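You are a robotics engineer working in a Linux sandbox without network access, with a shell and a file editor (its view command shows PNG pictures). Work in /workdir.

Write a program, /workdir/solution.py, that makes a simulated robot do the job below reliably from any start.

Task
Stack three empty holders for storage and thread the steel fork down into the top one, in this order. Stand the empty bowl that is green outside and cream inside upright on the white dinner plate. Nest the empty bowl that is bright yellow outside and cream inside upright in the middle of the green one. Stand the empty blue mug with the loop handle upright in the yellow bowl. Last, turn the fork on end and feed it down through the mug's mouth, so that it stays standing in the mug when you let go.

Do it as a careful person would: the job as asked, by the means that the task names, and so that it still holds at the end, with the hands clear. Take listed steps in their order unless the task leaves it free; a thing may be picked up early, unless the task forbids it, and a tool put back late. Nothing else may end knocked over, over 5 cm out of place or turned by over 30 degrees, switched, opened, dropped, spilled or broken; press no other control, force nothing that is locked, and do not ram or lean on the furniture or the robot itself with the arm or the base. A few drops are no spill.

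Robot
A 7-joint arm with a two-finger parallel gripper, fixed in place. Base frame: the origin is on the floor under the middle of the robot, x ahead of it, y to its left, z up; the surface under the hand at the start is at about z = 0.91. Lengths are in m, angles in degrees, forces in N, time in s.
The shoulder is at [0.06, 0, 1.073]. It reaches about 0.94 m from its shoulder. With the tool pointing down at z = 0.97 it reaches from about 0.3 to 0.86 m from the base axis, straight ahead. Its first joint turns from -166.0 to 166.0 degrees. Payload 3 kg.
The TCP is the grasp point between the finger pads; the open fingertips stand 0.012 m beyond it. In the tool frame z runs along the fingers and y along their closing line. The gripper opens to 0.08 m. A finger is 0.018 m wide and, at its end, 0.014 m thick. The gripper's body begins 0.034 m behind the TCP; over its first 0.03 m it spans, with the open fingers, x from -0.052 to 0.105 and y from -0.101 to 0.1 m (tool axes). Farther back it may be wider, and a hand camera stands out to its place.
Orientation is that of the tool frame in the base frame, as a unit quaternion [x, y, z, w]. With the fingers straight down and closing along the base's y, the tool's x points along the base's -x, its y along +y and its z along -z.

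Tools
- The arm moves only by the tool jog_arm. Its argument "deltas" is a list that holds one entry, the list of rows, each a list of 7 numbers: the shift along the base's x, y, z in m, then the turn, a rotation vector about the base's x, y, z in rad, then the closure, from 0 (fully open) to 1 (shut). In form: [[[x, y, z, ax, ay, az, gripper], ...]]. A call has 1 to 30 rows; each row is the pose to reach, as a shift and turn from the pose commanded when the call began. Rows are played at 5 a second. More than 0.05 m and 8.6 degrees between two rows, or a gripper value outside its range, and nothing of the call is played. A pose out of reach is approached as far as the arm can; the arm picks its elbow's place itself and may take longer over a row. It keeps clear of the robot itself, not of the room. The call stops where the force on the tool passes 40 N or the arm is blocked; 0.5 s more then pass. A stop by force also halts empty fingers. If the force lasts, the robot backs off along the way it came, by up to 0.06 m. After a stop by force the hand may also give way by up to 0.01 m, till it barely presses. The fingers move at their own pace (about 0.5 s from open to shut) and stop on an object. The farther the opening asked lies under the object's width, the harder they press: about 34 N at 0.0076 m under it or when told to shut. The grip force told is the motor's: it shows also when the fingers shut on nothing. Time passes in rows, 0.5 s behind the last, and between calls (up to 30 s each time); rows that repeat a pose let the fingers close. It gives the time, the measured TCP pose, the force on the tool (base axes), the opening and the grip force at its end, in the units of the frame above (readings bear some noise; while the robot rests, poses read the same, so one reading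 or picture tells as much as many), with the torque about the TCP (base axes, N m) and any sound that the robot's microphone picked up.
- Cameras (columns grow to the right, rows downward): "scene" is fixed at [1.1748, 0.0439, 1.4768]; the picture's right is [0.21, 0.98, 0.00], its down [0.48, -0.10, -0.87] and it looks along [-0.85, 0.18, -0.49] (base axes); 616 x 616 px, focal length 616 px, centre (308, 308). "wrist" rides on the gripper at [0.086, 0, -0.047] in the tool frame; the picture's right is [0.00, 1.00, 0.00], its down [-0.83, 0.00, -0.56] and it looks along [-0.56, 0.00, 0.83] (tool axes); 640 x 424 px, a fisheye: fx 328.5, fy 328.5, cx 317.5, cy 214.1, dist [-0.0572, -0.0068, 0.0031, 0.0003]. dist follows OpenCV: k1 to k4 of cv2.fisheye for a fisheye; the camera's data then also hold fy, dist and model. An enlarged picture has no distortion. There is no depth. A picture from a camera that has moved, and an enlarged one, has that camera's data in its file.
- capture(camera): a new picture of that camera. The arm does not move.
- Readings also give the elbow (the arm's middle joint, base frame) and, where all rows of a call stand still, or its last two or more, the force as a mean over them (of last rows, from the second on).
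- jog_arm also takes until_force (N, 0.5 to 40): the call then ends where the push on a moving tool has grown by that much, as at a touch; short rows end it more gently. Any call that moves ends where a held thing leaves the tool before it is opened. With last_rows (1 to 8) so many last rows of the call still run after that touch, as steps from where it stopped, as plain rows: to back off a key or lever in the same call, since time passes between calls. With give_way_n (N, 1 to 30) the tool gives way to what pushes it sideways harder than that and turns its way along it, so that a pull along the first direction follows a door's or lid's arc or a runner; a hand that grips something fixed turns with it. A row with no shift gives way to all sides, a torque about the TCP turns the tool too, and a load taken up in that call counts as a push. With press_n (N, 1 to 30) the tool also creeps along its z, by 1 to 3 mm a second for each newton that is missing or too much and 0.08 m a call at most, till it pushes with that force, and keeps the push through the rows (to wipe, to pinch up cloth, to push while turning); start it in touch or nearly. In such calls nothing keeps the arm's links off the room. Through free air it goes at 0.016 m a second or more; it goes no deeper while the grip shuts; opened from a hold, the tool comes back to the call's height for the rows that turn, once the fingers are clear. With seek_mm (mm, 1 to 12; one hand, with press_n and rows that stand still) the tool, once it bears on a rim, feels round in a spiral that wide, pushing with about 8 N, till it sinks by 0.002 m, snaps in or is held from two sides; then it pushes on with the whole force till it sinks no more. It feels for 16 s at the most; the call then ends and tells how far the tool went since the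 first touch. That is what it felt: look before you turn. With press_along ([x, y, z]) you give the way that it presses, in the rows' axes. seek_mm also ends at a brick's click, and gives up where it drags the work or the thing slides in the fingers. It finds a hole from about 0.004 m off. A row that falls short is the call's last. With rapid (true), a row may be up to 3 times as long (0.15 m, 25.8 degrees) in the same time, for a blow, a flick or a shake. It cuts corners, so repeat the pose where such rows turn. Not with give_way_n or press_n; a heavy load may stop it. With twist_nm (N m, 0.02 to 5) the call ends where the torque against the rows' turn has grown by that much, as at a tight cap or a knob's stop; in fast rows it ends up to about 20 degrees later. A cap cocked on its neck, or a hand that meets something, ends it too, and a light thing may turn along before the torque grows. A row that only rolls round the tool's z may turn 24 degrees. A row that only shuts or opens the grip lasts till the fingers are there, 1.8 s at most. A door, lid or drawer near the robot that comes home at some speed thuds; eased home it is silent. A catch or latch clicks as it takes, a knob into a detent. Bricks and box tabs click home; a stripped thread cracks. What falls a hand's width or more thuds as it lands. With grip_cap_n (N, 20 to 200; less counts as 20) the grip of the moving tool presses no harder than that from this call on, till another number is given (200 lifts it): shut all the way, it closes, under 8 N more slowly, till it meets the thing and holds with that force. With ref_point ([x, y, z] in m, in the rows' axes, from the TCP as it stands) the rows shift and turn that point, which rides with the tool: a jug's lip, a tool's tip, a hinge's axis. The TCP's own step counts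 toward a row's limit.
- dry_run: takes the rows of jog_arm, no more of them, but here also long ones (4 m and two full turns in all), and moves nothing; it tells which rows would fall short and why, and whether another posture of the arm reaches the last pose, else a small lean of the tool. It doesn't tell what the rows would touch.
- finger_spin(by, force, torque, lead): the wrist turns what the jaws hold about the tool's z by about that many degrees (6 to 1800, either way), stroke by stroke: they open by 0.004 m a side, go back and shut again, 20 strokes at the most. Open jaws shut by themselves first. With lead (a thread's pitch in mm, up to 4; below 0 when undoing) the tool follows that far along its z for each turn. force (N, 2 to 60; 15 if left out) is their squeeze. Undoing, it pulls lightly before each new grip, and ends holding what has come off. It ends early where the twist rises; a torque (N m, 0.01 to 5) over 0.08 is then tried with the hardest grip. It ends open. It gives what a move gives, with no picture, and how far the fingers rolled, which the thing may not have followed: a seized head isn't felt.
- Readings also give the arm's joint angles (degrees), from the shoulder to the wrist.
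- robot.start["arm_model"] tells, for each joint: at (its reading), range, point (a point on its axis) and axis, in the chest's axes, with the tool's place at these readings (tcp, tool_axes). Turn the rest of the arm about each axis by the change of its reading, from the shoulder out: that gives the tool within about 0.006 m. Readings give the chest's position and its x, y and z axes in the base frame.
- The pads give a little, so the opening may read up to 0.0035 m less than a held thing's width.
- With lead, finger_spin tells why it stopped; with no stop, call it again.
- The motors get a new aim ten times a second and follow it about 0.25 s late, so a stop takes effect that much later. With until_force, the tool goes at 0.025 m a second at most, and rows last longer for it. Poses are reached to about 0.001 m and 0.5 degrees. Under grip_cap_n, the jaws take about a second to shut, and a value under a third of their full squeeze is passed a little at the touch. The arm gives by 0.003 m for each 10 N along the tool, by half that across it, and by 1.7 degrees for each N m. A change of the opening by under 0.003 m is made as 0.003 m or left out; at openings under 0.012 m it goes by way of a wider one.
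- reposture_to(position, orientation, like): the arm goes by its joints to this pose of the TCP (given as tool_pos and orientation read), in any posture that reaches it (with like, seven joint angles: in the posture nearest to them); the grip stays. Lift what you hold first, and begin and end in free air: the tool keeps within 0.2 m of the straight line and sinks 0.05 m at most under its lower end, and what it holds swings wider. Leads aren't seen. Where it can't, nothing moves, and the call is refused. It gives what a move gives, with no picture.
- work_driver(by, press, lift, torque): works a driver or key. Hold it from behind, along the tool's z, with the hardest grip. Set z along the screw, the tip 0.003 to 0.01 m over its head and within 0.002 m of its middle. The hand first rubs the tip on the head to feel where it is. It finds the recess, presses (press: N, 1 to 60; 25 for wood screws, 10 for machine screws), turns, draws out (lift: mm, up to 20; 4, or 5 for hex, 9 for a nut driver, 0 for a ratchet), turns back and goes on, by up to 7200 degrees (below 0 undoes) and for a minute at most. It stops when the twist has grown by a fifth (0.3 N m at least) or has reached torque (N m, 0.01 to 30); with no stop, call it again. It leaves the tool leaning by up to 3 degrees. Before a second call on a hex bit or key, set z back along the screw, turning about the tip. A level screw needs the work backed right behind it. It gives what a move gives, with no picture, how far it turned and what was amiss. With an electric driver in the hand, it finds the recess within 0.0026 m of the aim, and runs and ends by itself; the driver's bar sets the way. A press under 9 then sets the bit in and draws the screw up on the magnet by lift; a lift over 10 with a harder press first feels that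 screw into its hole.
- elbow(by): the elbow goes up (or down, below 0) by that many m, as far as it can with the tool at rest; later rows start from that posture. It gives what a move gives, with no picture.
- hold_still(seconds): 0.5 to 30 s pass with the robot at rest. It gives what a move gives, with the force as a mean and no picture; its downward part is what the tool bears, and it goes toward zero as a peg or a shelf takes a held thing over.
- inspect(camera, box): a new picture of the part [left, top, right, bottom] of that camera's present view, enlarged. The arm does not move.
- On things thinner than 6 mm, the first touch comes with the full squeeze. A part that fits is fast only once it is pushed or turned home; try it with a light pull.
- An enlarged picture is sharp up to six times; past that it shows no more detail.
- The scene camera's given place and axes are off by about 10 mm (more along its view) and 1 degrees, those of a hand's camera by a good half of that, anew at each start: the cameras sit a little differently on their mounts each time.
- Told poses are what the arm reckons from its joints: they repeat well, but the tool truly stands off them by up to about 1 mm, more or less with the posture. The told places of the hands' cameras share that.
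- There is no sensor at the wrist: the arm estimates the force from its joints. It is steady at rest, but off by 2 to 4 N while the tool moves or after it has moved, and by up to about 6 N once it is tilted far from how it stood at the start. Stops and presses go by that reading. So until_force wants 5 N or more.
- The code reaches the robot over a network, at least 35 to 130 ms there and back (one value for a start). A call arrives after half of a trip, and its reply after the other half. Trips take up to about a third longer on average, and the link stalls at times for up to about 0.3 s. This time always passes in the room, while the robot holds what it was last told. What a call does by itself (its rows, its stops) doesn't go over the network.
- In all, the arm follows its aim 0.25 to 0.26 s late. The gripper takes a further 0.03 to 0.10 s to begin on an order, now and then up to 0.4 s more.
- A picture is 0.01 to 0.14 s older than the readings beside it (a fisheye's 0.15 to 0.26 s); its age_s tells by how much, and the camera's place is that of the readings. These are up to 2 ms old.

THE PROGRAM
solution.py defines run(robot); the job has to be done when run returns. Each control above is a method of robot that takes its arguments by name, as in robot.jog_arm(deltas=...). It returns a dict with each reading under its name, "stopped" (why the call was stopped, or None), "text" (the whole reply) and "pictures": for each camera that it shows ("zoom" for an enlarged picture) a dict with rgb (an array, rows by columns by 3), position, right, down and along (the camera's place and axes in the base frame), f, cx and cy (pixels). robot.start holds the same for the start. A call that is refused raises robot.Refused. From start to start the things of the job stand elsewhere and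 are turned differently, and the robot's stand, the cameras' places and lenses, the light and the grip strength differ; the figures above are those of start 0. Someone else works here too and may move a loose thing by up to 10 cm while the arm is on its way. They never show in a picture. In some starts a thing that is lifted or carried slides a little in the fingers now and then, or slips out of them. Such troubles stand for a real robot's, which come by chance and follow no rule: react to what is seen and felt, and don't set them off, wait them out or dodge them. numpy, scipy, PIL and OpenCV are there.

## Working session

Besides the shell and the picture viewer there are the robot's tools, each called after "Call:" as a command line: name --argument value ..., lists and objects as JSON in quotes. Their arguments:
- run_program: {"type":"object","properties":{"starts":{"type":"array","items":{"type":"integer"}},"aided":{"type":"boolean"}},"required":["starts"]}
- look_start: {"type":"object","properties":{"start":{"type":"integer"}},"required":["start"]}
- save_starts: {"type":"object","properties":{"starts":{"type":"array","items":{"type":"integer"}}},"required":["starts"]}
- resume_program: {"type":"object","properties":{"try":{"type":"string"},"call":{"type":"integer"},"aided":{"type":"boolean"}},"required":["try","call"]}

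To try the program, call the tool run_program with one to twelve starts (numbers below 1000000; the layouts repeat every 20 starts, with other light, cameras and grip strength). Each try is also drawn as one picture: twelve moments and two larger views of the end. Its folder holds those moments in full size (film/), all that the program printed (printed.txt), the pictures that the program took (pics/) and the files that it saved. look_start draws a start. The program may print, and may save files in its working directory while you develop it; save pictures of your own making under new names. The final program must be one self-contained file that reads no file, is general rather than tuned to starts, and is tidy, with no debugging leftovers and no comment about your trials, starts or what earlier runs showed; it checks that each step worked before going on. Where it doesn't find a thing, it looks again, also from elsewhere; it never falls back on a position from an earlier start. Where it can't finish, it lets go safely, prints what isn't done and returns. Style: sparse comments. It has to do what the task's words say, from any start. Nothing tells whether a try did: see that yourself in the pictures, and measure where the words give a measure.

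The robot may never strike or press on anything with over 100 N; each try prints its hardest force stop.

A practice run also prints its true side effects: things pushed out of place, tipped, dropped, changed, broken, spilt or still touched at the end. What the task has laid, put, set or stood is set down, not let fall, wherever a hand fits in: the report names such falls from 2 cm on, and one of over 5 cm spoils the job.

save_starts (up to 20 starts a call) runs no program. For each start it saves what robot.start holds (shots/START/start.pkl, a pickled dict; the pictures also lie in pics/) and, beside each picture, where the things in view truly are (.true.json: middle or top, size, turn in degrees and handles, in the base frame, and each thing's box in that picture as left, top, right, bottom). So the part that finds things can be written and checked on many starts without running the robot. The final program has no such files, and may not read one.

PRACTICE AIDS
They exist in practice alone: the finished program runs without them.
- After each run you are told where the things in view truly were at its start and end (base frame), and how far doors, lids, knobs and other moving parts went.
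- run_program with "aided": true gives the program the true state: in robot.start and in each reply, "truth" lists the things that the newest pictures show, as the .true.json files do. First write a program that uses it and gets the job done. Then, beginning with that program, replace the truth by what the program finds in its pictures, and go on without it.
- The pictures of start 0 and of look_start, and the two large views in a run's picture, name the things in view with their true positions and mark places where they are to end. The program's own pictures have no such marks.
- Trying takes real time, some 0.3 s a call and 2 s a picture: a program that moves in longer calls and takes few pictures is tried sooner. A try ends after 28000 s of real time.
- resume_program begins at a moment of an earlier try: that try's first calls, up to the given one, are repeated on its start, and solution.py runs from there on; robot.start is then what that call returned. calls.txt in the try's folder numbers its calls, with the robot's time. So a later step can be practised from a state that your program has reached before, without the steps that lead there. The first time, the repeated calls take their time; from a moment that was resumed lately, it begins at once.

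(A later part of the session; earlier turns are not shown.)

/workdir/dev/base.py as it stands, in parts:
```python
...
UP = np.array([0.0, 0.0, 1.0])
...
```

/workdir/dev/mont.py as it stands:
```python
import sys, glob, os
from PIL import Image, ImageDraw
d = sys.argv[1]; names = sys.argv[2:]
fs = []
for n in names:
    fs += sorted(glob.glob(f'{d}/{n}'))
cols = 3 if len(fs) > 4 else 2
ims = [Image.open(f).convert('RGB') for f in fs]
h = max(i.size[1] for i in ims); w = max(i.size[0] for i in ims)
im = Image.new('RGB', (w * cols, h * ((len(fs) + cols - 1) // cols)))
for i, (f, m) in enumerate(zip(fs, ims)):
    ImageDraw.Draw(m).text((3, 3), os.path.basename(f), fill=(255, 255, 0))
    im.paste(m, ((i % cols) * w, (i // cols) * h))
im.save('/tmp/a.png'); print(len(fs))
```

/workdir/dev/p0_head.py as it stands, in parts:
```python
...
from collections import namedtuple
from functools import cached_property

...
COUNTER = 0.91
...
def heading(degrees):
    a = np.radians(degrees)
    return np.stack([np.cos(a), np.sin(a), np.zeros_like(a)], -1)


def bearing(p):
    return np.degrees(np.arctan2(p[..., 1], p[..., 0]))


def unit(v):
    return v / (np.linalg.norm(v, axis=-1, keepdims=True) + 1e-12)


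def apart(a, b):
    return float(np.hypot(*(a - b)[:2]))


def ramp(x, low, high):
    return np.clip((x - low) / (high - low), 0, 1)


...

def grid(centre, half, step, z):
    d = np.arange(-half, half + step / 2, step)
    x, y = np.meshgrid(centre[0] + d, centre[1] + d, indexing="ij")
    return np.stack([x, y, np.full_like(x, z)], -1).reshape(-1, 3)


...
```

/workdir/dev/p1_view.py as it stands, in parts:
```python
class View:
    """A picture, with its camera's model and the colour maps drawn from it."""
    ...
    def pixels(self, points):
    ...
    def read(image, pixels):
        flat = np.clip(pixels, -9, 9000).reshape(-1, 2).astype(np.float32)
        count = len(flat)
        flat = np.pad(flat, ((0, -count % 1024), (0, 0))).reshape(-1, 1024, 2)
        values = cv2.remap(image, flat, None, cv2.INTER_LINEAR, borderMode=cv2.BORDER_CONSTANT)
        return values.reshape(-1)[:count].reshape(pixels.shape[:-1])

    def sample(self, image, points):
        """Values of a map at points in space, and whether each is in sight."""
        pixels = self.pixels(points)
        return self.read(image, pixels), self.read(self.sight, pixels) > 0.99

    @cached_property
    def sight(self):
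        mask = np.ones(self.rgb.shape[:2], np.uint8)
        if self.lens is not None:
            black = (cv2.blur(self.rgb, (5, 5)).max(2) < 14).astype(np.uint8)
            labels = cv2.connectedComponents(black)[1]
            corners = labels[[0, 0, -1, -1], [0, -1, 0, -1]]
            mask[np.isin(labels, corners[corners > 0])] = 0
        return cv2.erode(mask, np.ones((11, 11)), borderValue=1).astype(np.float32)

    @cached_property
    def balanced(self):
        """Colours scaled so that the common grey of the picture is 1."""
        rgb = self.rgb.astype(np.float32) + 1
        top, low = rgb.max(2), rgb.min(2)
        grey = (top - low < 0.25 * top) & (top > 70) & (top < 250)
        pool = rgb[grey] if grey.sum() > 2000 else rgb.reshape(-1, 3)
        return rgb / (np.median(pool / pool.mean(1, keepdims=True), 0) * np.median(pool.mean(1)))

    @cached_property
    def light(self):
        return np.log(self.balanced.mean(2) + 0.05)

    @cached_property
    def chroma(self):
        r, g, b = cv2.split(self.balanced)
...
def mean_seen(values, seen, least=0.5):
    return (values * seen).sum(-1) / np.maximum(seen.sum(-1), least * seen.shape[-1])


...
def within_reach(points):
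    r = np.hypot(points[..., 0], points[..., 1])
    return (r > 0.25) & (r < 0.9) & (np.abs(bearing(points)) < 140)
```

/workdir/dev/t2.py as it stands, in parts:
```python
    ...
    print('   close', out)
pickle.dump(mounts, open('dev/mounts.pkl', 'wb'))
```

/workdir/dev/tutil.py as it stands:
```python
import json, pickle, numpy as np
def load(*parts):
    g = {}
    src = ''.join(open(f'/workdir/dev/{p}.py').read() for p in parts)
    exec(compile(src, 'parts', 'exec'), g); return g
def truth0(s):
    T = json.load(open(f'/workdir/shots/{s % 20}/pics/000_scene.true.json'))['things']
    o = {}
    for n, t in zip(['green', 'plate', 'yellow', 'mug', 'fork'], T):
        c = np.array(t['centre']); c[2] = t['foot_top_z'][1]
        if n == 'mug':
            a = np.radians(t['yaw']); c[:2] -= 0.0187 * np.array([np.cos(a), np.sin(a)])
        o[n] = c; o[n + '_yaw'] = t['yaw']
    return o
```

View /tmp/a.png

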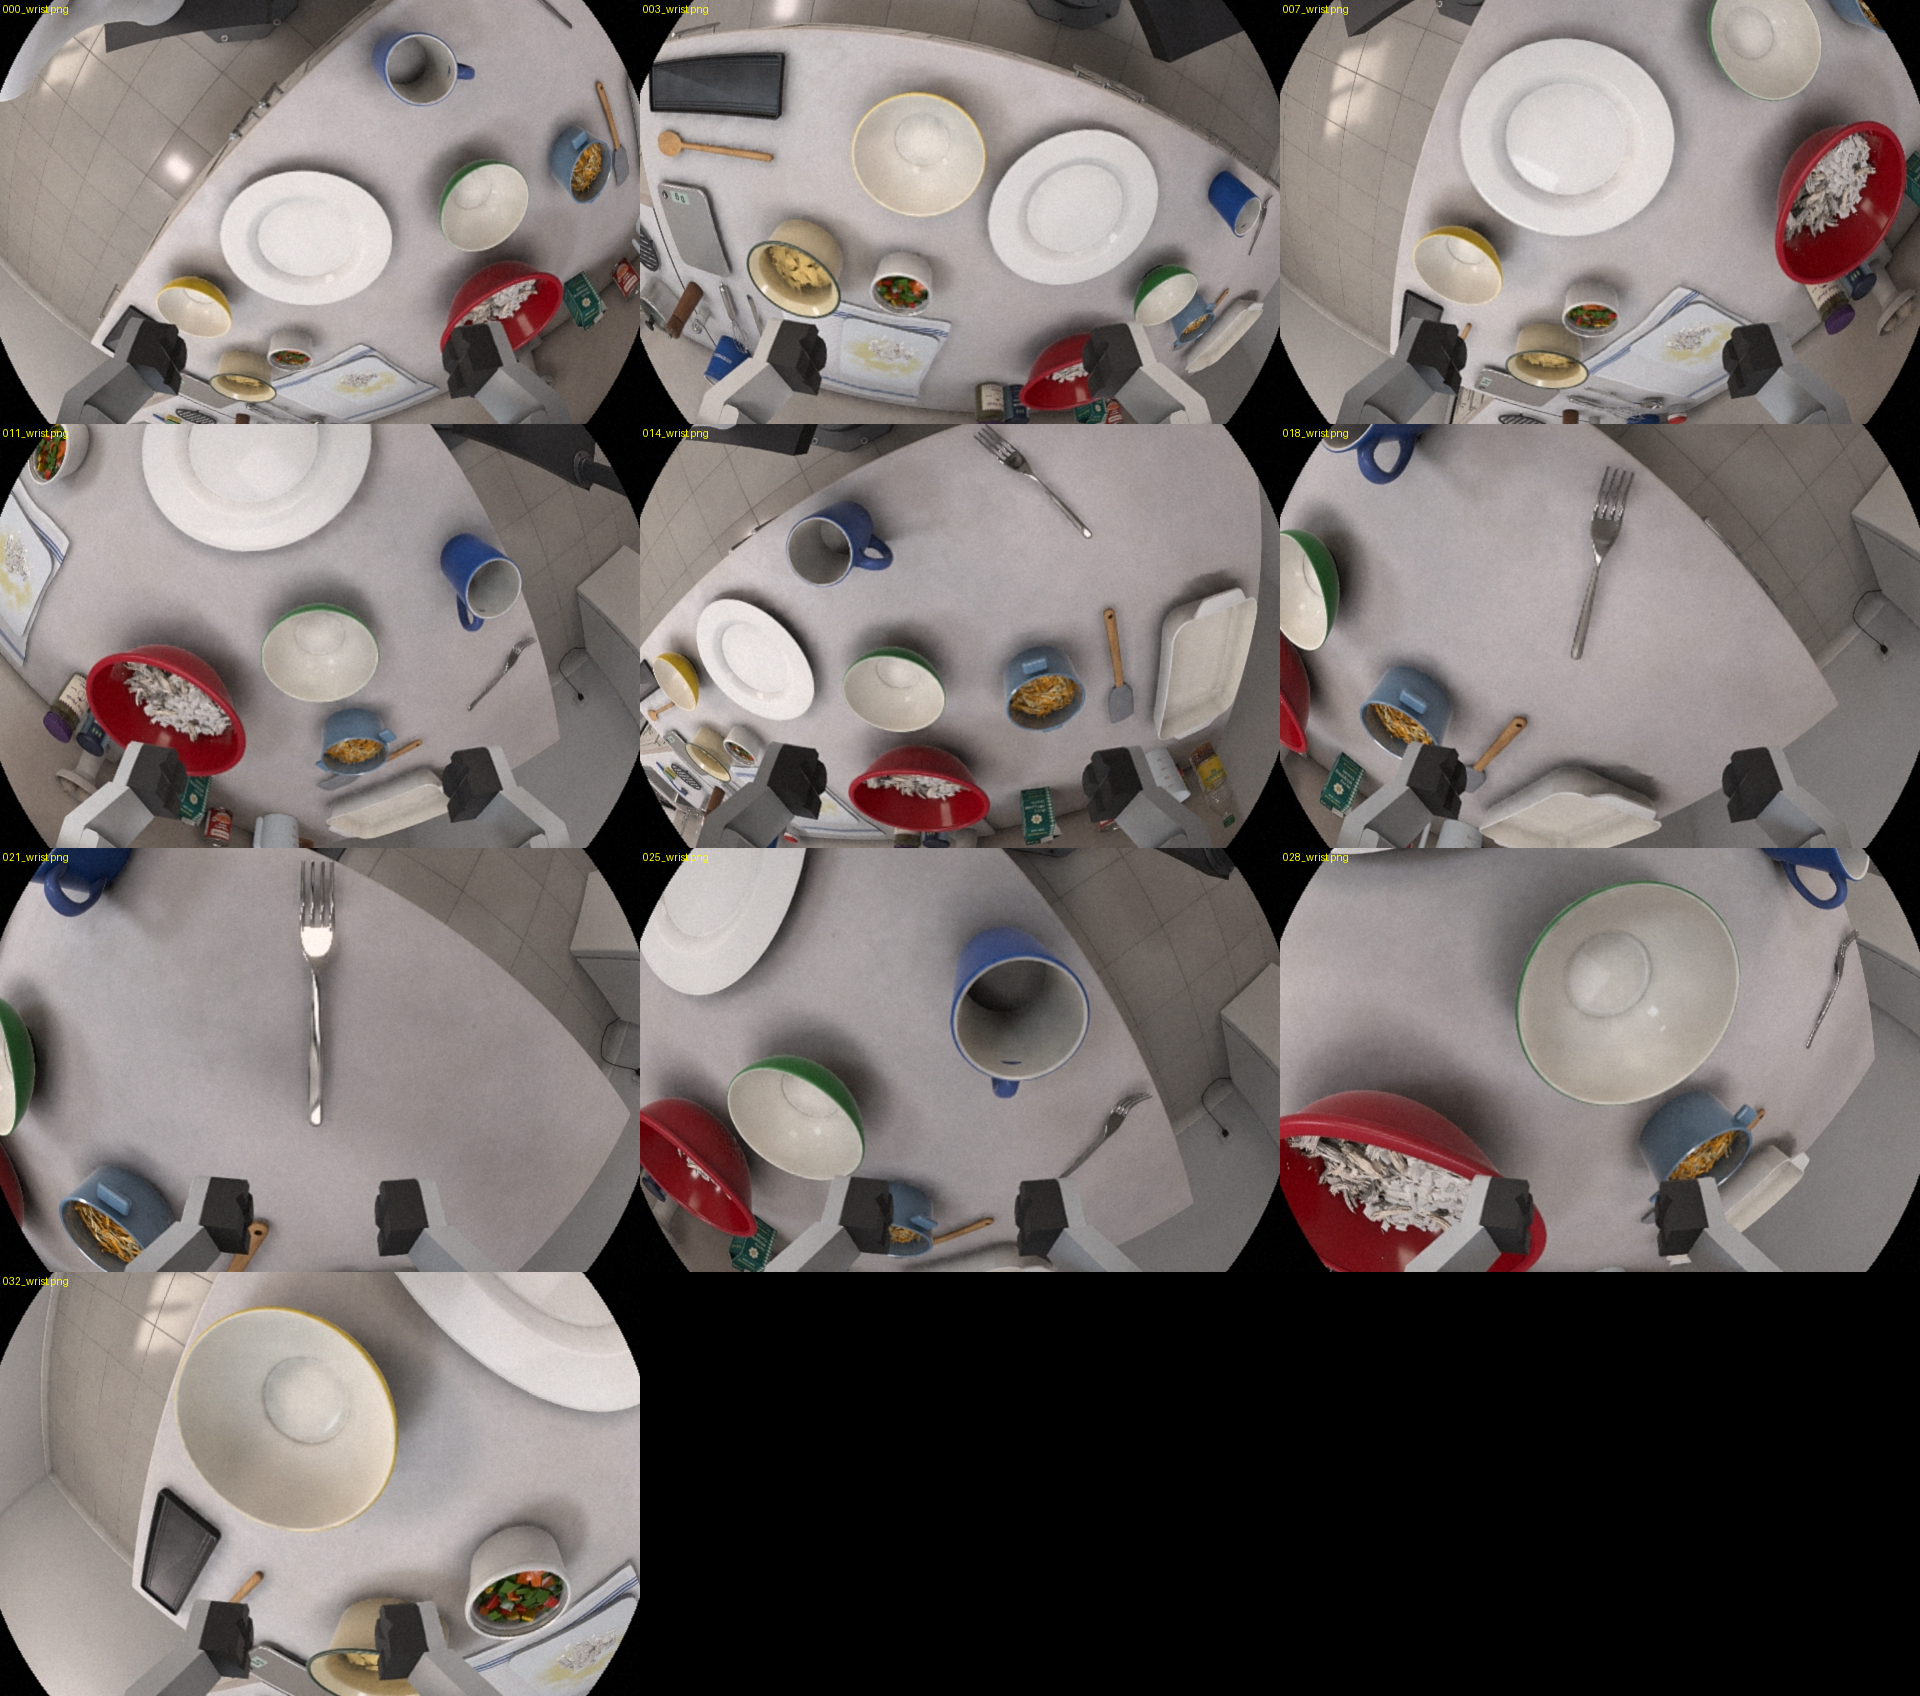

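```bash
cd /workdir && cat > dev/t3.py <<'E'
import sys, glob; sys.path.insert(0, 'dev')
from tutil import *
globals().update(load('p0_head', 'p1_view', 'p2_rim'))
M = pickle.load(open('dev/mounts.pkl', 'rb'))
rows = []
for s in (0, 1, 4, 5, 8):
    S = pickle.load(open(f'runs/011_start{s}/shots.pkl', 'rb')); T = truth0(s)
    v = View(S[5]['pic'], M[s]); u = heading(T['fork_yaw']); n = heading(T['fork_yaw'] + 90)
    ss, yy = np.meshgrid(np.arange(-0.11, 0.11, 0.000125), np.arange(-0.018, 0.018, 0.000125))
    z = np.interp(ss, [-0.0975, -0.05, -0.027, 0.012, 0.03, 0.055, 0.075, 0.0975], [0.0015, 0.005, 0.007, 0.013, 0.009, 0.002, 0.008, 0.021])
    P = np.r_[T['fork'][:2], 0.91] + ss[..., None] * u + yy[..., None] * n + z[..., None] * UP
    px = v.pixels(P).astype(np.float32)
    im = cv2.remap(v.rgb, px, None, cv2.INTER_CUBIC)
    for k in range(-11, 12):
        x = int((k * 0.01 + 0.11) / 0.000125); cv2.line(im, (x, 0), (x, 10), (255, 0, 0), 1); cv2.putText(im, str(k), (x, 22), 0, 0.4, (255, 0, 0))
    for k in range(-3, 4):
        y = int((k * 0.005 + 0.018) / 0.000125); im[y, ::8] = (0, 0, 255)
    rows.append(im)
cv2.imwrite('/tmp/a.png', np.vstack(rows)[..., ::-1])
E
python dev/t3.py
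```

```text
(no output)
```

View /tmp/a.png

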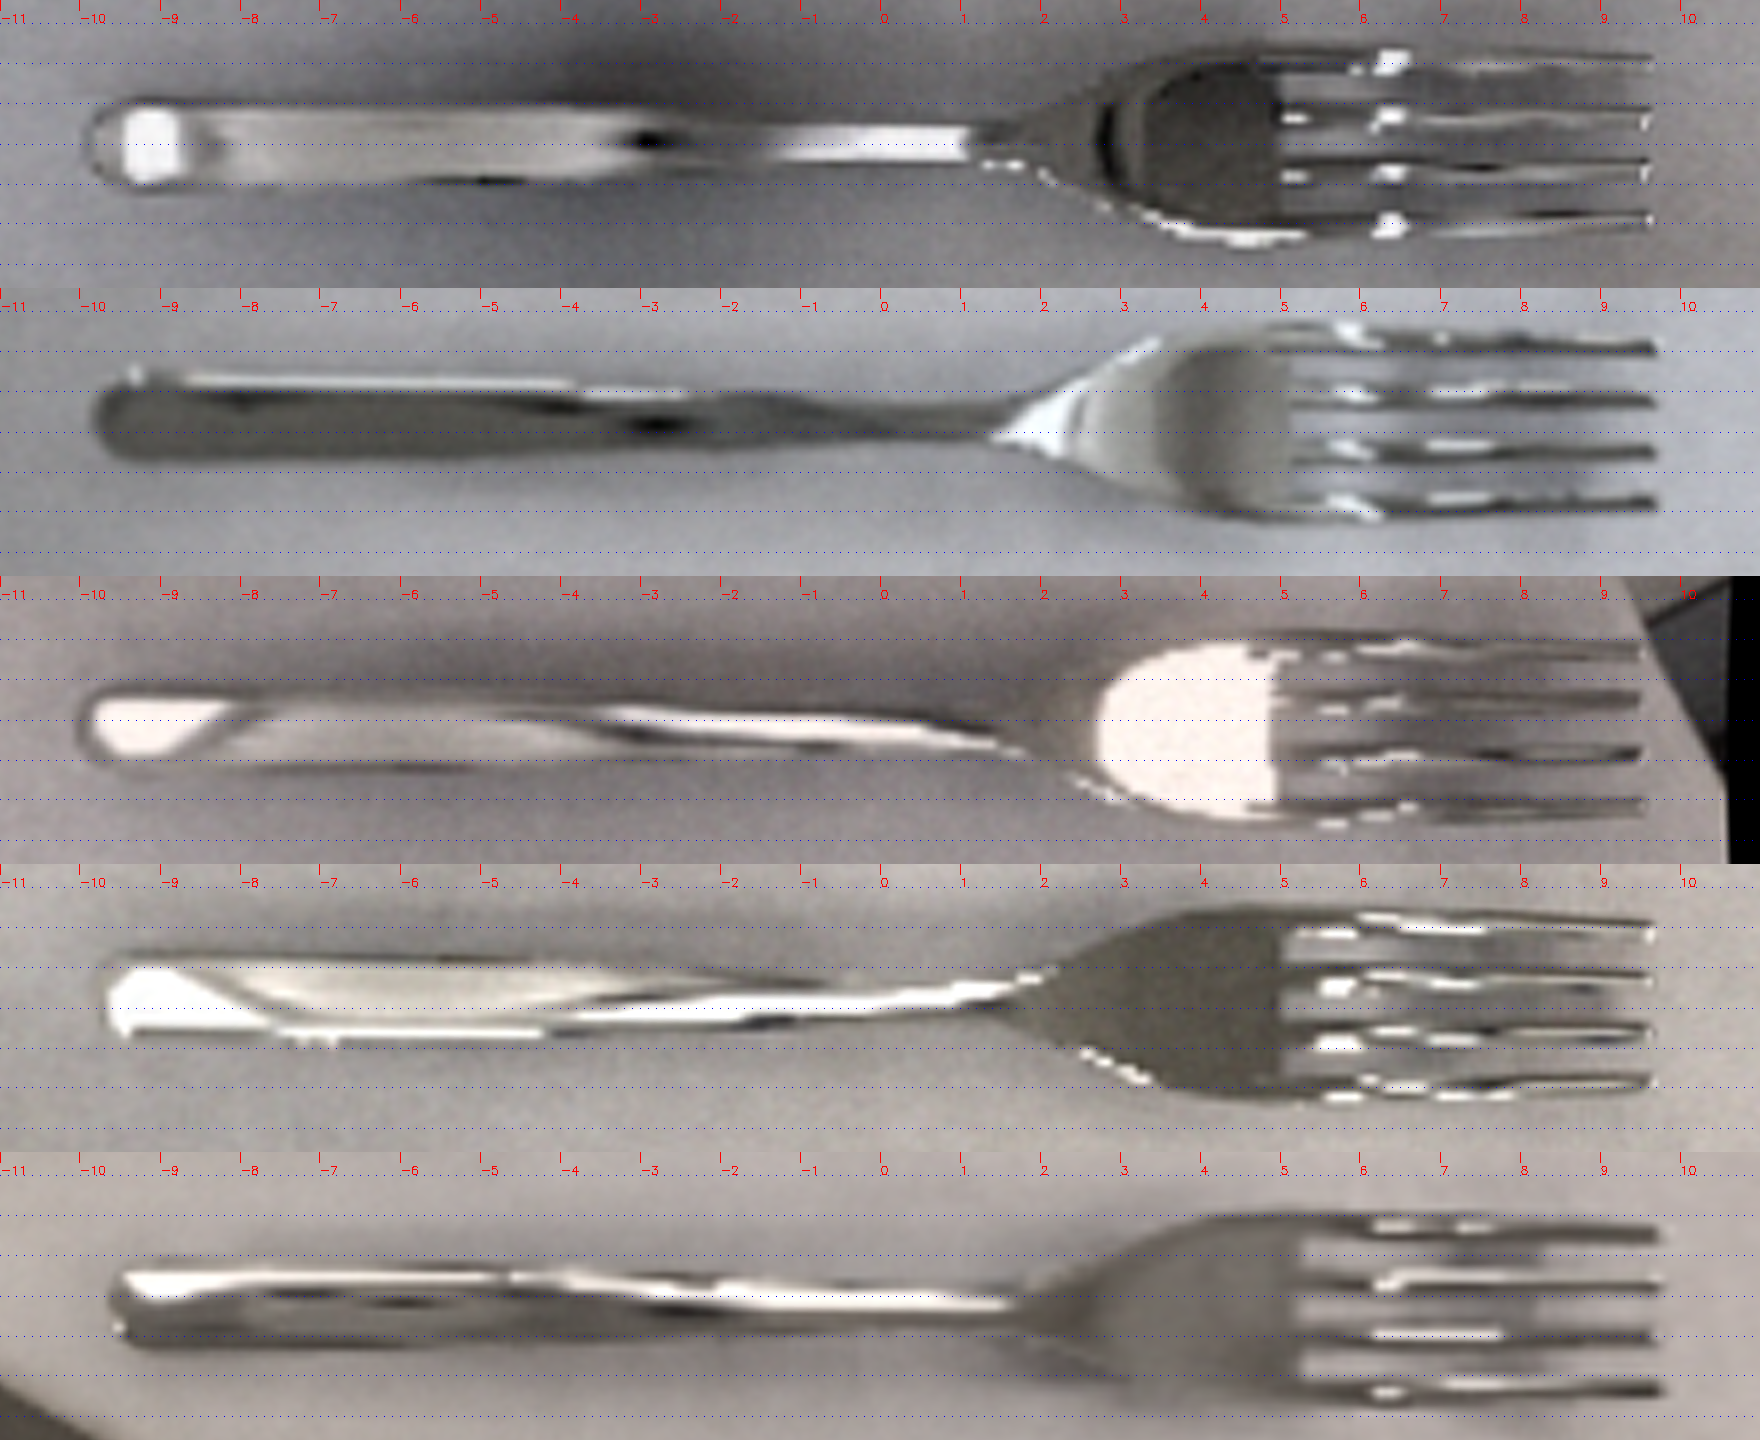

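```bash
cd /workdir && python - <<'E'
import re
s = open('dev/p1_view.py').read()
s = s.replace('''    @cached_property
    def vivid(self):''', '''    @cached_property
    def slope(self):
        smooth = cv2.GaussianBlur(self.light, (0, 0), 0.8)
        return cv2.Sobel(smooth, -1, 1, 0) / 8, cv2.Sobel(smooth, -1, 0, 1) / 8

    @cached_property
    def busy(self):
        return ramp(np.hypot(*self.slope), 0.015, 0.04)

    @cached_property
    def clutter(self):
        """Where the picture shows something bulky in place of the bare counter."""
        marks = ((self.busy > 0.3) | (self.vivid > 0.22)).astype(np.uint8)
        marks = cv2.morphologyEx(marks, cv2.MORPH_CLOSE, disc(7))
        return cv2.blur(cv2.morphologyEx(marks, cv2.MORPH_OPEN, disc(7)).astype(np.float32), (7, 7))

    @cached_property
    def vivid(self):''')
s = s.replace('''    @cached_property
    def sight(self):''', '''    def without(self, *solids):
        """The same view, blind where these sets of points cover it."""
        view, mask = copy(self), self.sight.copy()
        for points in solids:
            cv2.fillConvexPoly(mask, cv2.convexHull(self.pixels(points).clip(-2000, 2000).astype(np.int32)), 0)
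        view.sight = mask
        return view

    @cached_property
    def sight(self):''')
open('dev/p1_view.py', 'w').write(s)
s = open('dev/p0_head.py').read()
s = s.replace('from functools', 'from copy import copy\nfrom functools')
s = s.replace('def grid(', '''def disc(radius):
    return cv2.getStructuringElement(cv2.MORPH_ELLIPSE, (2 * radius + 1, 2 * radius + 1))


def combinations(*values):
    return np.stack(np.meshgrid(*values, indexing="ij"), -1).reshape(-1, len(values))


def grid(''')
open('dev/p0_head.py', 'w').write(s)
E
cat > dev/p3_fork.py <<'E'
# The fork as it lies: distance from its middle towards the tines, half width, height
FORK = np.array([(-0.0975, 0.0020, 0.0020), (-0.094, 0.0048, 0.0022), (-0.088, 0.0053, 0.0025), (-0.060, 0.0050, 0.0045),
                 (-0.040, 0.0045, 0.0060), (-0.020, 0.0035, 0.0085), (0.000, 0.0025, 0.0115), (0.012, 0.0021, 0.0130),
                 (0.020, 0.0040, 0.0120), (0.030, 0.0085, 0.0090), (0.040, 0.0113, 0.0050), (0.050, 0.0123, 0.0025),
                 (0.060, 0.0123, 0.0035), (0.075, 0.0117, 0.0085), (0.0975, 0.0107, 0.0205)])
TIP = np.array([FORK[-1, 0], 0.0, FORK[-1, 2]])
Placing = namedtuple("Placing", "origin axes score")


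def fork_edge(along):
    return np.column_stack([np.interp(along, FORK[:, 0], FORK[:, k]) for k in range(3)])


FORK_SIDE = fork_edge(np.r_[-0.0975, -0.096, np.arange(-0.094, 0.01, 0.004), np.arange(0.012, 0.098, 0.002)])
OUTLINE = np.vstack([FORK_SIDE[::-1], FORK_SIDE * [1, -1, 1]])


def best_outline(view, origins, axes, outline=OUTLINE, least=0.4):
    """Of these places for the fork, the one whose outline runs best along edges of the picture."""
    pixels = view.pixels(origins[:, None] + np.einsum("nij,kj->nki", axes, outline))
    tx, ty = np.moveaxis(unit(np.gradient(pixels, axis=1)), -1, 0)
    gx, gy = (view.read(part, pixels) for part in view.slope)
    edge = np.maximum(np.abs(gx * ty - gy * tx) - np.abs(gx * tx + gy * ty), 0)
    scores = mean_seen(edge / (edge + 0.02), view.read(view.sight, pixels) > 0.99, least)
    k = scores.argmax()
    return Placing(origins[k], axes[k], scores[k])


def fit_fork(view, fork, pivot, stages):
    """Refine a fork's place; a stage lists the shifts along and turns about its own axes to try."""
    for stage in stages:
        moves = combinations(*(np.arange(-half, half + step / 2, step) for half, step in stage))
        axes = fork.axes @ Rotation.from_rotvec(moves[:, 3:], degrees=True).as_matrix()
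        fork = best_outline(view, fork.origin + (pivot + moves[:, :3]) @ fork.axes.T - axes @ pivot, axes)
    return fork


def fit_lying_fork(view, fork):
    fixed = (0, 1)
    stages = [((0.018, 0.003), (0.008, 0.001), fixed, fixed, fixed, (6, 1.0)),
              ((0.003, 0.0005), (0.001, 0.0003), fixed, fixed, fixed, (1, 0.25))]
    flipped = Placing(fork.origin, fork.axes * [-1, -1, 1], 0)
    return max((fit_fork(view, f, np.zeros(3), stages) for f in (fork, flipped)), key=lambda f: f.score)


def fork_candidates(views, around, half, count=4):
    """Places on the counter where a grey strip of the fork's size has bare ground all round it."""
    cell = 0.002
    points = grid(around, half + 0.14, cell, COUNTER + 0.007)
    points = points.reshape(2 * [round(len(points) ** 0.5)] + [3])
    steel = marked = weight = 0
    for view in views:
        busy, seen = view.sample(view.busy, points)
        coloured = ramp(view.sample(view.vivid, points)[0], 0.2, 0.3)
        share = (seen / ((points - view.position) ** 2).sum(-1) ** 2).astype(np.float32)
        steel += share * cv2.dilate(busy, disc(2)) * (1 - cv2.dilate(coloured, disc(2)))
        marked += share * np.maximum(busy, coloured)
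        weight += share
    steel, marked = steel / (weight + 1e-6), marked / (weight + 1e-6)
    usable = (steel > 0.4) & (cv2.blur(marked, (25, 25)) < 0.55) & within_reach(points)
    centres = points[70:-70:2, 70:-70:2][usable[70:-70:2, 70:-70:2]]
    if not len(centres):
        return []
    shaft, head = np.arange(-0.09, 0.03, 0.012), np.arange(0.04, 0.095, 0.012)
    flank = np.vstack([combinations(shaft[:-1], [0.014, 0.021]), combinations(head, [0.024])])
    ends = combinations([-0.125, -0.115, 0.115, 0.125], [-0.004, 0, 0.004])

    def cover(image, part, turned):
        spots = (centres[:, None, :2] + part @ turned[:2, :2].T - points[0, 0, :2]) / cell
        return View.read(image, spots[..., ::-1]).mean(1)

    turns = Rotation.from_rotvec(np.arange(0, 360, 4)[:, None] * UP, degrees=True).as_matrix()
    scores = np.array([np.minimum(cover(steel, combinations(shaft, [0]), t),
                                  cover(steel, combinations(head, [-0.009, 0, 0.009]), t))
                       - cover(marked, flank, t) - cover(marked, flank * [1, -1], t) - cover(marked, ends, t)
                       for t in turns])
    found = []
    while len(found) < count and scores.max() > 0.2:
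        i, j = np.unravel_index(scores.argmax(), scores.shape)
        found.append(Placing(np.r_[centres[j, :2], COUNTER], turns[i], scores[i, j]))
        scores[:, np.linalg.norm(centres - centres[j], axis=1) < 0.05] = 0
    return found


E
cat > dev/t4.py <<'E'
import sys, glob, time; sys.path.insert(0, 'dev')
from tutil import *
globals().update(load('p0_head', 'p1_view', 'p2_rim', 'p3_fork'))
M = pickle.load(open('dev/mounts.pkl', 'rb'))
def err(f, T): return f'(sc {f.score:.2f} e {apart(f.origin, T["fork"]) * 1000:.1f} a {(bearing(f.axes[:, 0]) - T["fork_yaw"] + 180) % 360 - 180:.1f})'
for s in M:
    S = pickle.load(open(f'runs/011_start{s}/shots.pkl', 'rb')); T = truth0(s)
    V = [View(x['pic'], M[s]) for x in S]
    for v in V: v.sight[290:] = 0
    t0 = time.time(); c = fork_candidates(V[:4], np.zeros(3), 0.88)
    print(s, 'survey', ' '.join(err(f, T) for f in c), round(time.time() - t0, 1))
    for k in (4, 5):
        c = fork_candidates([V[k]], T['fork'], 0.3)
        print('    ', k, ' '.join(err(f, T) + '->' + err(fit_lying_fork(V[k], f), T) for f in c))
ims = []
for v in V[:4]:
    im = v.rgb.copy(); im[..., 1] = im[..., 1] * (1 - v.clutter) + 255 * v.clutter * 0.8; ims.append(im)
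cv2.imwrite('/tmp/a.png', np.vstack([np.hstack(ims[:2]), np.hstack(ims[2:])])[..., ::-1])
E
python dev/t4.py
```

```text
0 survey (sc 0.80 e 344.6 a 89.0) (sc 0.79 e 783.8 a 85.0) (sc 0.71 e 4.1 a -3.0) (sc 0.70 e 982.3 a 89.0) 3.9
     4 (sc 0.93 e 8.9 a -3.0)->(sc 0.65 e 2.9 a -0.2) (sc 0.67 e 159.7 a -87.0)->(sc 0.42 e 160.5 a -86.0) (sc 0.63 e 229.7 a -83.0)->(sc 0.41 e 233.0 a -85.8) (sc 0.62 e 291.2 a -83.0)->(sc 0.41 e 282.2 a 99.0)
     5 (sc 0.94 e 271.6 a -87.0)->(sc 0.48 e 259.7 a 89.2) (sc 0.93 e 12.6 a 1.0)->(sc 0.74 e 1.6 a -0.5) (sc 0.54 e 221.8 a -91.0)->(sc 0.49 e 226.1 a -97.5) (sc 0.51 e 48.2 a -7.0)->(sc 0.49 e 29.4 a -0.8)
1 survey (sc 0.85 e 6.1 a 2.0) (sc 0.78 e 398.1 a -54.0) (sc 0.73 e 338.2 a -54.0) (sc 0.69 e 550.9 a -26.0) 4.1
     4 (sc 0.98 e 8.9 a 2.0)->(sc 0.72 e 2.1 a 0.8) (sc 0.78 e 276.9 a 114.0)->(sc 0.40 e 284.7 a -63.8) (sc 0.61 e 157.8 a 106.0)->(sc 0.40 e 163.3 a 101.0) (sc 0.61 e 200.6 a 114.0)->(sc 0.39 e 212.7 a -63.8)
     5 (sc 1.00 e 8.0 a -2.0)->(sc 0.77 e 1.1 a 0.0) (sc 0.69 e 232.6 a -94.0)->(sc 0.53 e 253.3 a 84.2) (sc 0.49 e 50.1 a 10.0)->(sc 0.46 e 33.7 a 4.5) (sc 0.48 e 280.0 a 78.0)->(sc 0.49 e 302.4 a 71.5)
3 survey (sc 0.76 e 7.6 a -2.0) (sc 0.69 e 285.7 a 50.0) (sc 0.69 e 1139.6 a -154.0) (sc 0.68 e 919.9 a 18.0) 4.0
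     4 (sc 0.99 e 8.9 a 2.0)->(sc 0.80 e 1.2 a -0.2) (sc 0.86 e 391.3 a -126.0)->(sc 0.48 e 385.6 a 57.2) (sc 0.68 e 208.8 a 14.0)->(sc 0.48 e 205.8 a 18.2) (sc 0.67 e 84.1 a -150.0)->(sc 0.56 e 84.2 a -154.2)
     5 (sc 0.97 e 8.0 a -2.0)->(sc 0.74 e 2.6 a -0.3) (sc 0.80 e 68.1 a 18.0)->(sc 0.40 e 61.1 a -164.0) (sc 0.75 e 148.9 a 110.0)->(sc 0.37 e 169.3 a 106.8) (sc 0.67 e 304.2 a 114.0)->(sc 0.42 e 285.1 a -62.5)
4 survey (sc 0.73 e 1116.9 a 59.0) (sc 0.68 e 202.1 a 59.0) (sc 0.68 e 279.0 a 83.0) (sc 0.65 e 299.8 a 151.0) 3.9
     4 (sc 0.92 e 4.0 a -1.0)->(sc 0.73 e 1.3 a -0.2) (sc 0.68 e 239.2 a -113.0)->(sc 0.37 e 239.4 a 65.0) (sc 0.65 e 334.6 a 59.0)->(sc 0.36 e 326.0 a 64.5) (sc 0.59 e 165.7 a 67.0)->(sc 0.39 e 176.8 a -113.2)
     5 (sc 0.96 e 8.9 a -1.0)->(sc 0.63 e 1.8 a -0.8) (sc 0.86 e 256.3 a -113.0)->(sc 0.46 e 241.8 a 70.0) (sc 0.71 e 98.4 a 67.0)->(sc 0.35 e 96.0 a 65.5) (sc 0.67 e 301.0 a 107.0)->(sc 0.45 e 322.0 a 104.2)
5 survey (sc 0.79 e 7.6 a 1.0) (sc 0.77 e 516.0 a 173.0) (sc 0.71 e 399.4 a 153.0) (sc 0.70 e 333.2 a 141.0) 4.1
     4 (sc 0.98 e 8.0 a -3.0)->(sc 0.77 e 2.6 a 0.8) (sc 0.80 e 291.1 a -47.0)->(sc 0.44 e 289.8 a 135.5) (sc 0.66 e 161.2 a -47.0)->(sc 0.42 e 162.2 a 135.8) (sc 0.66 e 208.2 a 29.0)->(sc 0.52 e 218.5 a 33.2)
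     5 (sc 0.95 e 8.9 a 1.0)->(sc 0.75 e 1.2 a -0.2) (sc 0.63 e 168.6 a 125.0)->(sc 0.38 e 155.4 a -61.3) (sc 0.61 e 189.5 a -47.0)->(sc 0.37 e 191.8 a 135.8) (sc 0.54 e 297.9 a -47.0)->(sc 0.33 e 309.1 a 133.2)
6 survey (sc 0.93 e 1125.1 a -86.0) (sc 0.78 e 362.5 a 178.0) (sc 0.78 e 588.4 a -74.0) (sc 0.73 e 714.3 a 114.0) 3.9
     4 (sc 0.96 e 5.7 a -2.0)->(sc 0.70 e 0.5 a 0.2) (sc 0.76 e 304.6 a -86.0)->(sc 0.43 e 311.8 a 96.2) (sc 0.62 e 163.3 a -86.0)->(sc 0.40 e 163.8 a 91.0) (sc 0.62 e 220.0 a -86.0)->(sc 0.42 e 222.3 a 96.0)
     5 (sc 0.95 e 8.9 a -2.0)->(sc 0.74 e 1.5 a -0.5) (sc 0.66 e 280.9 a 134.0)->(sc 0.51 e 299.1 a 141.0) (sc 0.61 e 310.5 a 86.0)->(sc 0.50 e 300.9 a -99.5) (sc 0.61 e 267.0 a -82.0)->(sc 0.49 e 279.4 a -88.0)
7 survey (sc 0.73 e 310.7 a 100.0) (sc 0.71 e 248.2 a -112.0) (sc 0.70 e 141.2 a 80.0) (sc 0.69 e 282.2 a -112.0) 3.4
     4 (sc 0.96 e 12.6 a 0.0)->(sc 0.71 e 2.4 a -0.5) (sc 0.74 e 271.9 a -112.0)->(sc 0.42 e 255.1 a -111.7) (sc 0.67 e 120.0 a 68.0)->(sc 0.56 e 135.2 a -109.0) (sc 0.67 e 136.2 a -112.0)->(sc 0.52 e 152.8 a -108.0)
     5 (sc 0.98 e 14.4 a 0.0)->(sc 0.68 e 1.3 a -0.5) (sc 0.90 e 297.2 a 80.0)->(sc 0.48 e 316.6 a -97.3) (sc 0.63 e 94.1 a -100.0)->(sc 0.35 e 87.3 a -102.0) (sc 0.57 e 157.2 a 80.0)->(sc 0.38 e 166.8 a -97.5)
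8 survey (sc 0.78 e 14.3 a 3.0) (sc 0.72 e 302.1 a -125.0) (sc 0.69 e 266.4 a -157.0) (sc 0.68 e 284.3 a -65.0) 3.6
     4 (sc 0.95 e 5.7 a 3.0)->(sc 0.71 e 9.1 a 0.2) (sc 0.73 e 229.0 a -157.0)->(sc 0.50 e 219.9 a -155.2) (sc 0.70 e 360.6 a -153.0)->(sc 0.36 e 343.6 a -158.3) (sc 0.57 e 81.6 a -1.0)->(sc 0.49 e 64.5 a -178.8)
     5 (sc 0.81 e 323.2 a -69.0)->(sc 0.43 e 344.7 a -68.0) (sc 0.72 e 74.7 a -145.0)->(sc 0.40 e 60.2 a -145.0) (sc 0.69 e 168.8 a -149.0)->(sc 0.26 e 165.7 a 25.5) (sc 0.66 e 136.0 a -153.0)->(sc 0.38 e 127.0 a -154.5)
```

View /tmp/a.png

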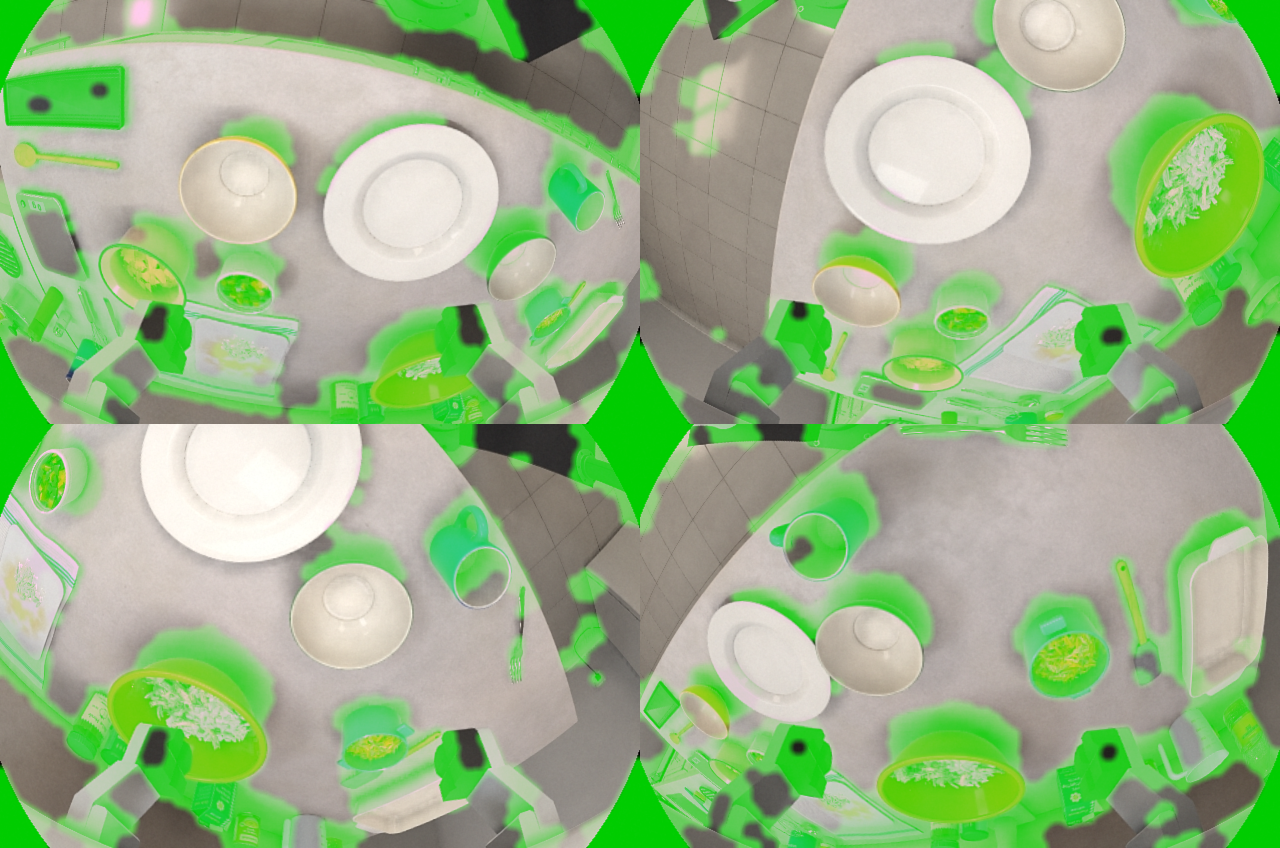

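```bash
cd /workdir && cat > dev/t5.py <<'E'
import sys, glob, time; sys.path.insert(0, 'dev')
from tutil import *
for f in sorted(glob.glob('runs/011_*/shots.pkl')):
    S = pickle.load(open(f, 'rb')); s = int(f.split('start')[1].split('/')[0])
    T0 = json.load(open(f'/workdir/shots/{s}/pics/000_scene.true.json'))['things']
    for k, x in enumerate(S):
        for t in x['truth']:
            if 'centre' not in t: continue
            d = [np.linalg.norm(np.array(t['centre']) - u['centre']) for u in T0 if u['name'] == t['name']]
            if d and min(d) > 0.003: print(s, k, x['tag'], t['name'], round(min(d), 3), t['centre'], t['yaw'], np.round(x['p'], 3))
print([ (t['name'], t.get('id')) for t in T0]); print(T0[4])
E
python dev/t5.py
```

```text
[('cereal bowl', None), ('dinner plate', None), ('cereal bowl', None), ('mug', None), ('fork', None)]
{'name': 'fork', 'centre': [0.098, 0.515, 0.921], 'size': [0.195, 0.025, 0.022], 'yaw': 105.0, 'tilt': 0, 'foot_top_z': [0.91, 0.932], 'handles': [[0.105, 0.489, 0.917]], 'box': [84, 458, 256, 528]}
```

```bash
cd /workdir && python dev/mont.py runs/011_start8/pics '01[4-9]*wrist.png' '02[0-2]*wrist.png'; python - <<'E'
import pickle
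S = pickle.load(open('runs/011_start8/shots.pkl', 'rb'))
for x in S[3:7]: print(x['tag'], x['p'], [(t['name'], t.get('centre')) for t in x['truth']])
E
cat runs/011_start8/calls.txt | head -30
```

```text
3
survey [0.2057 0.5119 1.2622] [('cereal bowl', [0.403, 0.448, 0.944]), ('dinner plate', [0.528, 0.252, 0.922]), ('cereal bowl', [0.698, 0.071, 0.944]), ('mug', [0.26, 0.357, 0.957]), ('fork', [0.098, 0.515, 0.921]), ('cheese bowl', [0.346, 0.714, 0.946])]
fork [0.0916 0.4816 1.1434] [('cereal bowl', [0.403, 0.448, 0.944]), ('dinner plate', [0.528, 0.252, 0.922]), ('cereal bowl', [0.698, 0.071, 0.944]), ('mug', [0.26, 0.357, 0.957]), ('fork', [0.098, 0.515, 0.921]), ('cheese bowl', [0.346, 0.714, 0.946])]
fork [0.1108 0.4658 1.0798] [('cereal bowl', [0.403, 0.448, 0.944]), ('dinner plate', [0.528, 0.252, 0.922]), ('cereal bowl', [0.698, 0.071, 0.944]), ('mug', [0.26, 0.357, 0.957]), ('fork', [0.098, 0.515, 0.921]), ('cheese bowl', [0.346, 0.714, 0.946]), ('top worktop unit drawer', [0.062, 0.798, 0.78])]
mug [0.2951 0.3732 1.1251] [('cereal bowl', [0.403, 0.448, 0.944]), ('dinner plate', [0.528, 0.252, 0.922]), ('cereal bowl', [0.698, 0.071, 0.944]), ('mug', [0.26, 0.357, 0.957]), ('fork', [0.098, 0.515, 0.921]), ('cheese bowl', [0.346, 0.714, 0.946])]
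1 2.7 s jog_arm
2 3.5 s jog_arm
3 3.6 s capture
4 6.3 s jog_arm
5 7.1 s jog_arm
6 7.2 s capture
7 10.9 s jog_arm
8 11.7 s jog_arm
9 11.8 s capture
10 14.6 s jog_arm
11 15.4 s jog_arm
12 15.4 s capture
13 18.0 s jog_arm
14 18.8 s jog_arm
15 18.8 s capture
16 20.4 s jog_arm
17 21.2 s jog_arm
18 21.2 s capture
19 23.0 s jog_arm
20 23.8 s jog_arm
21 23.9 s capture
22 25.5 s jog_arm
23 26.2 s jog_arm
24 26.3 s capture
25 29.9 s jog_arm
26 30.6 s jog_arm
27 30.7 s capture
```

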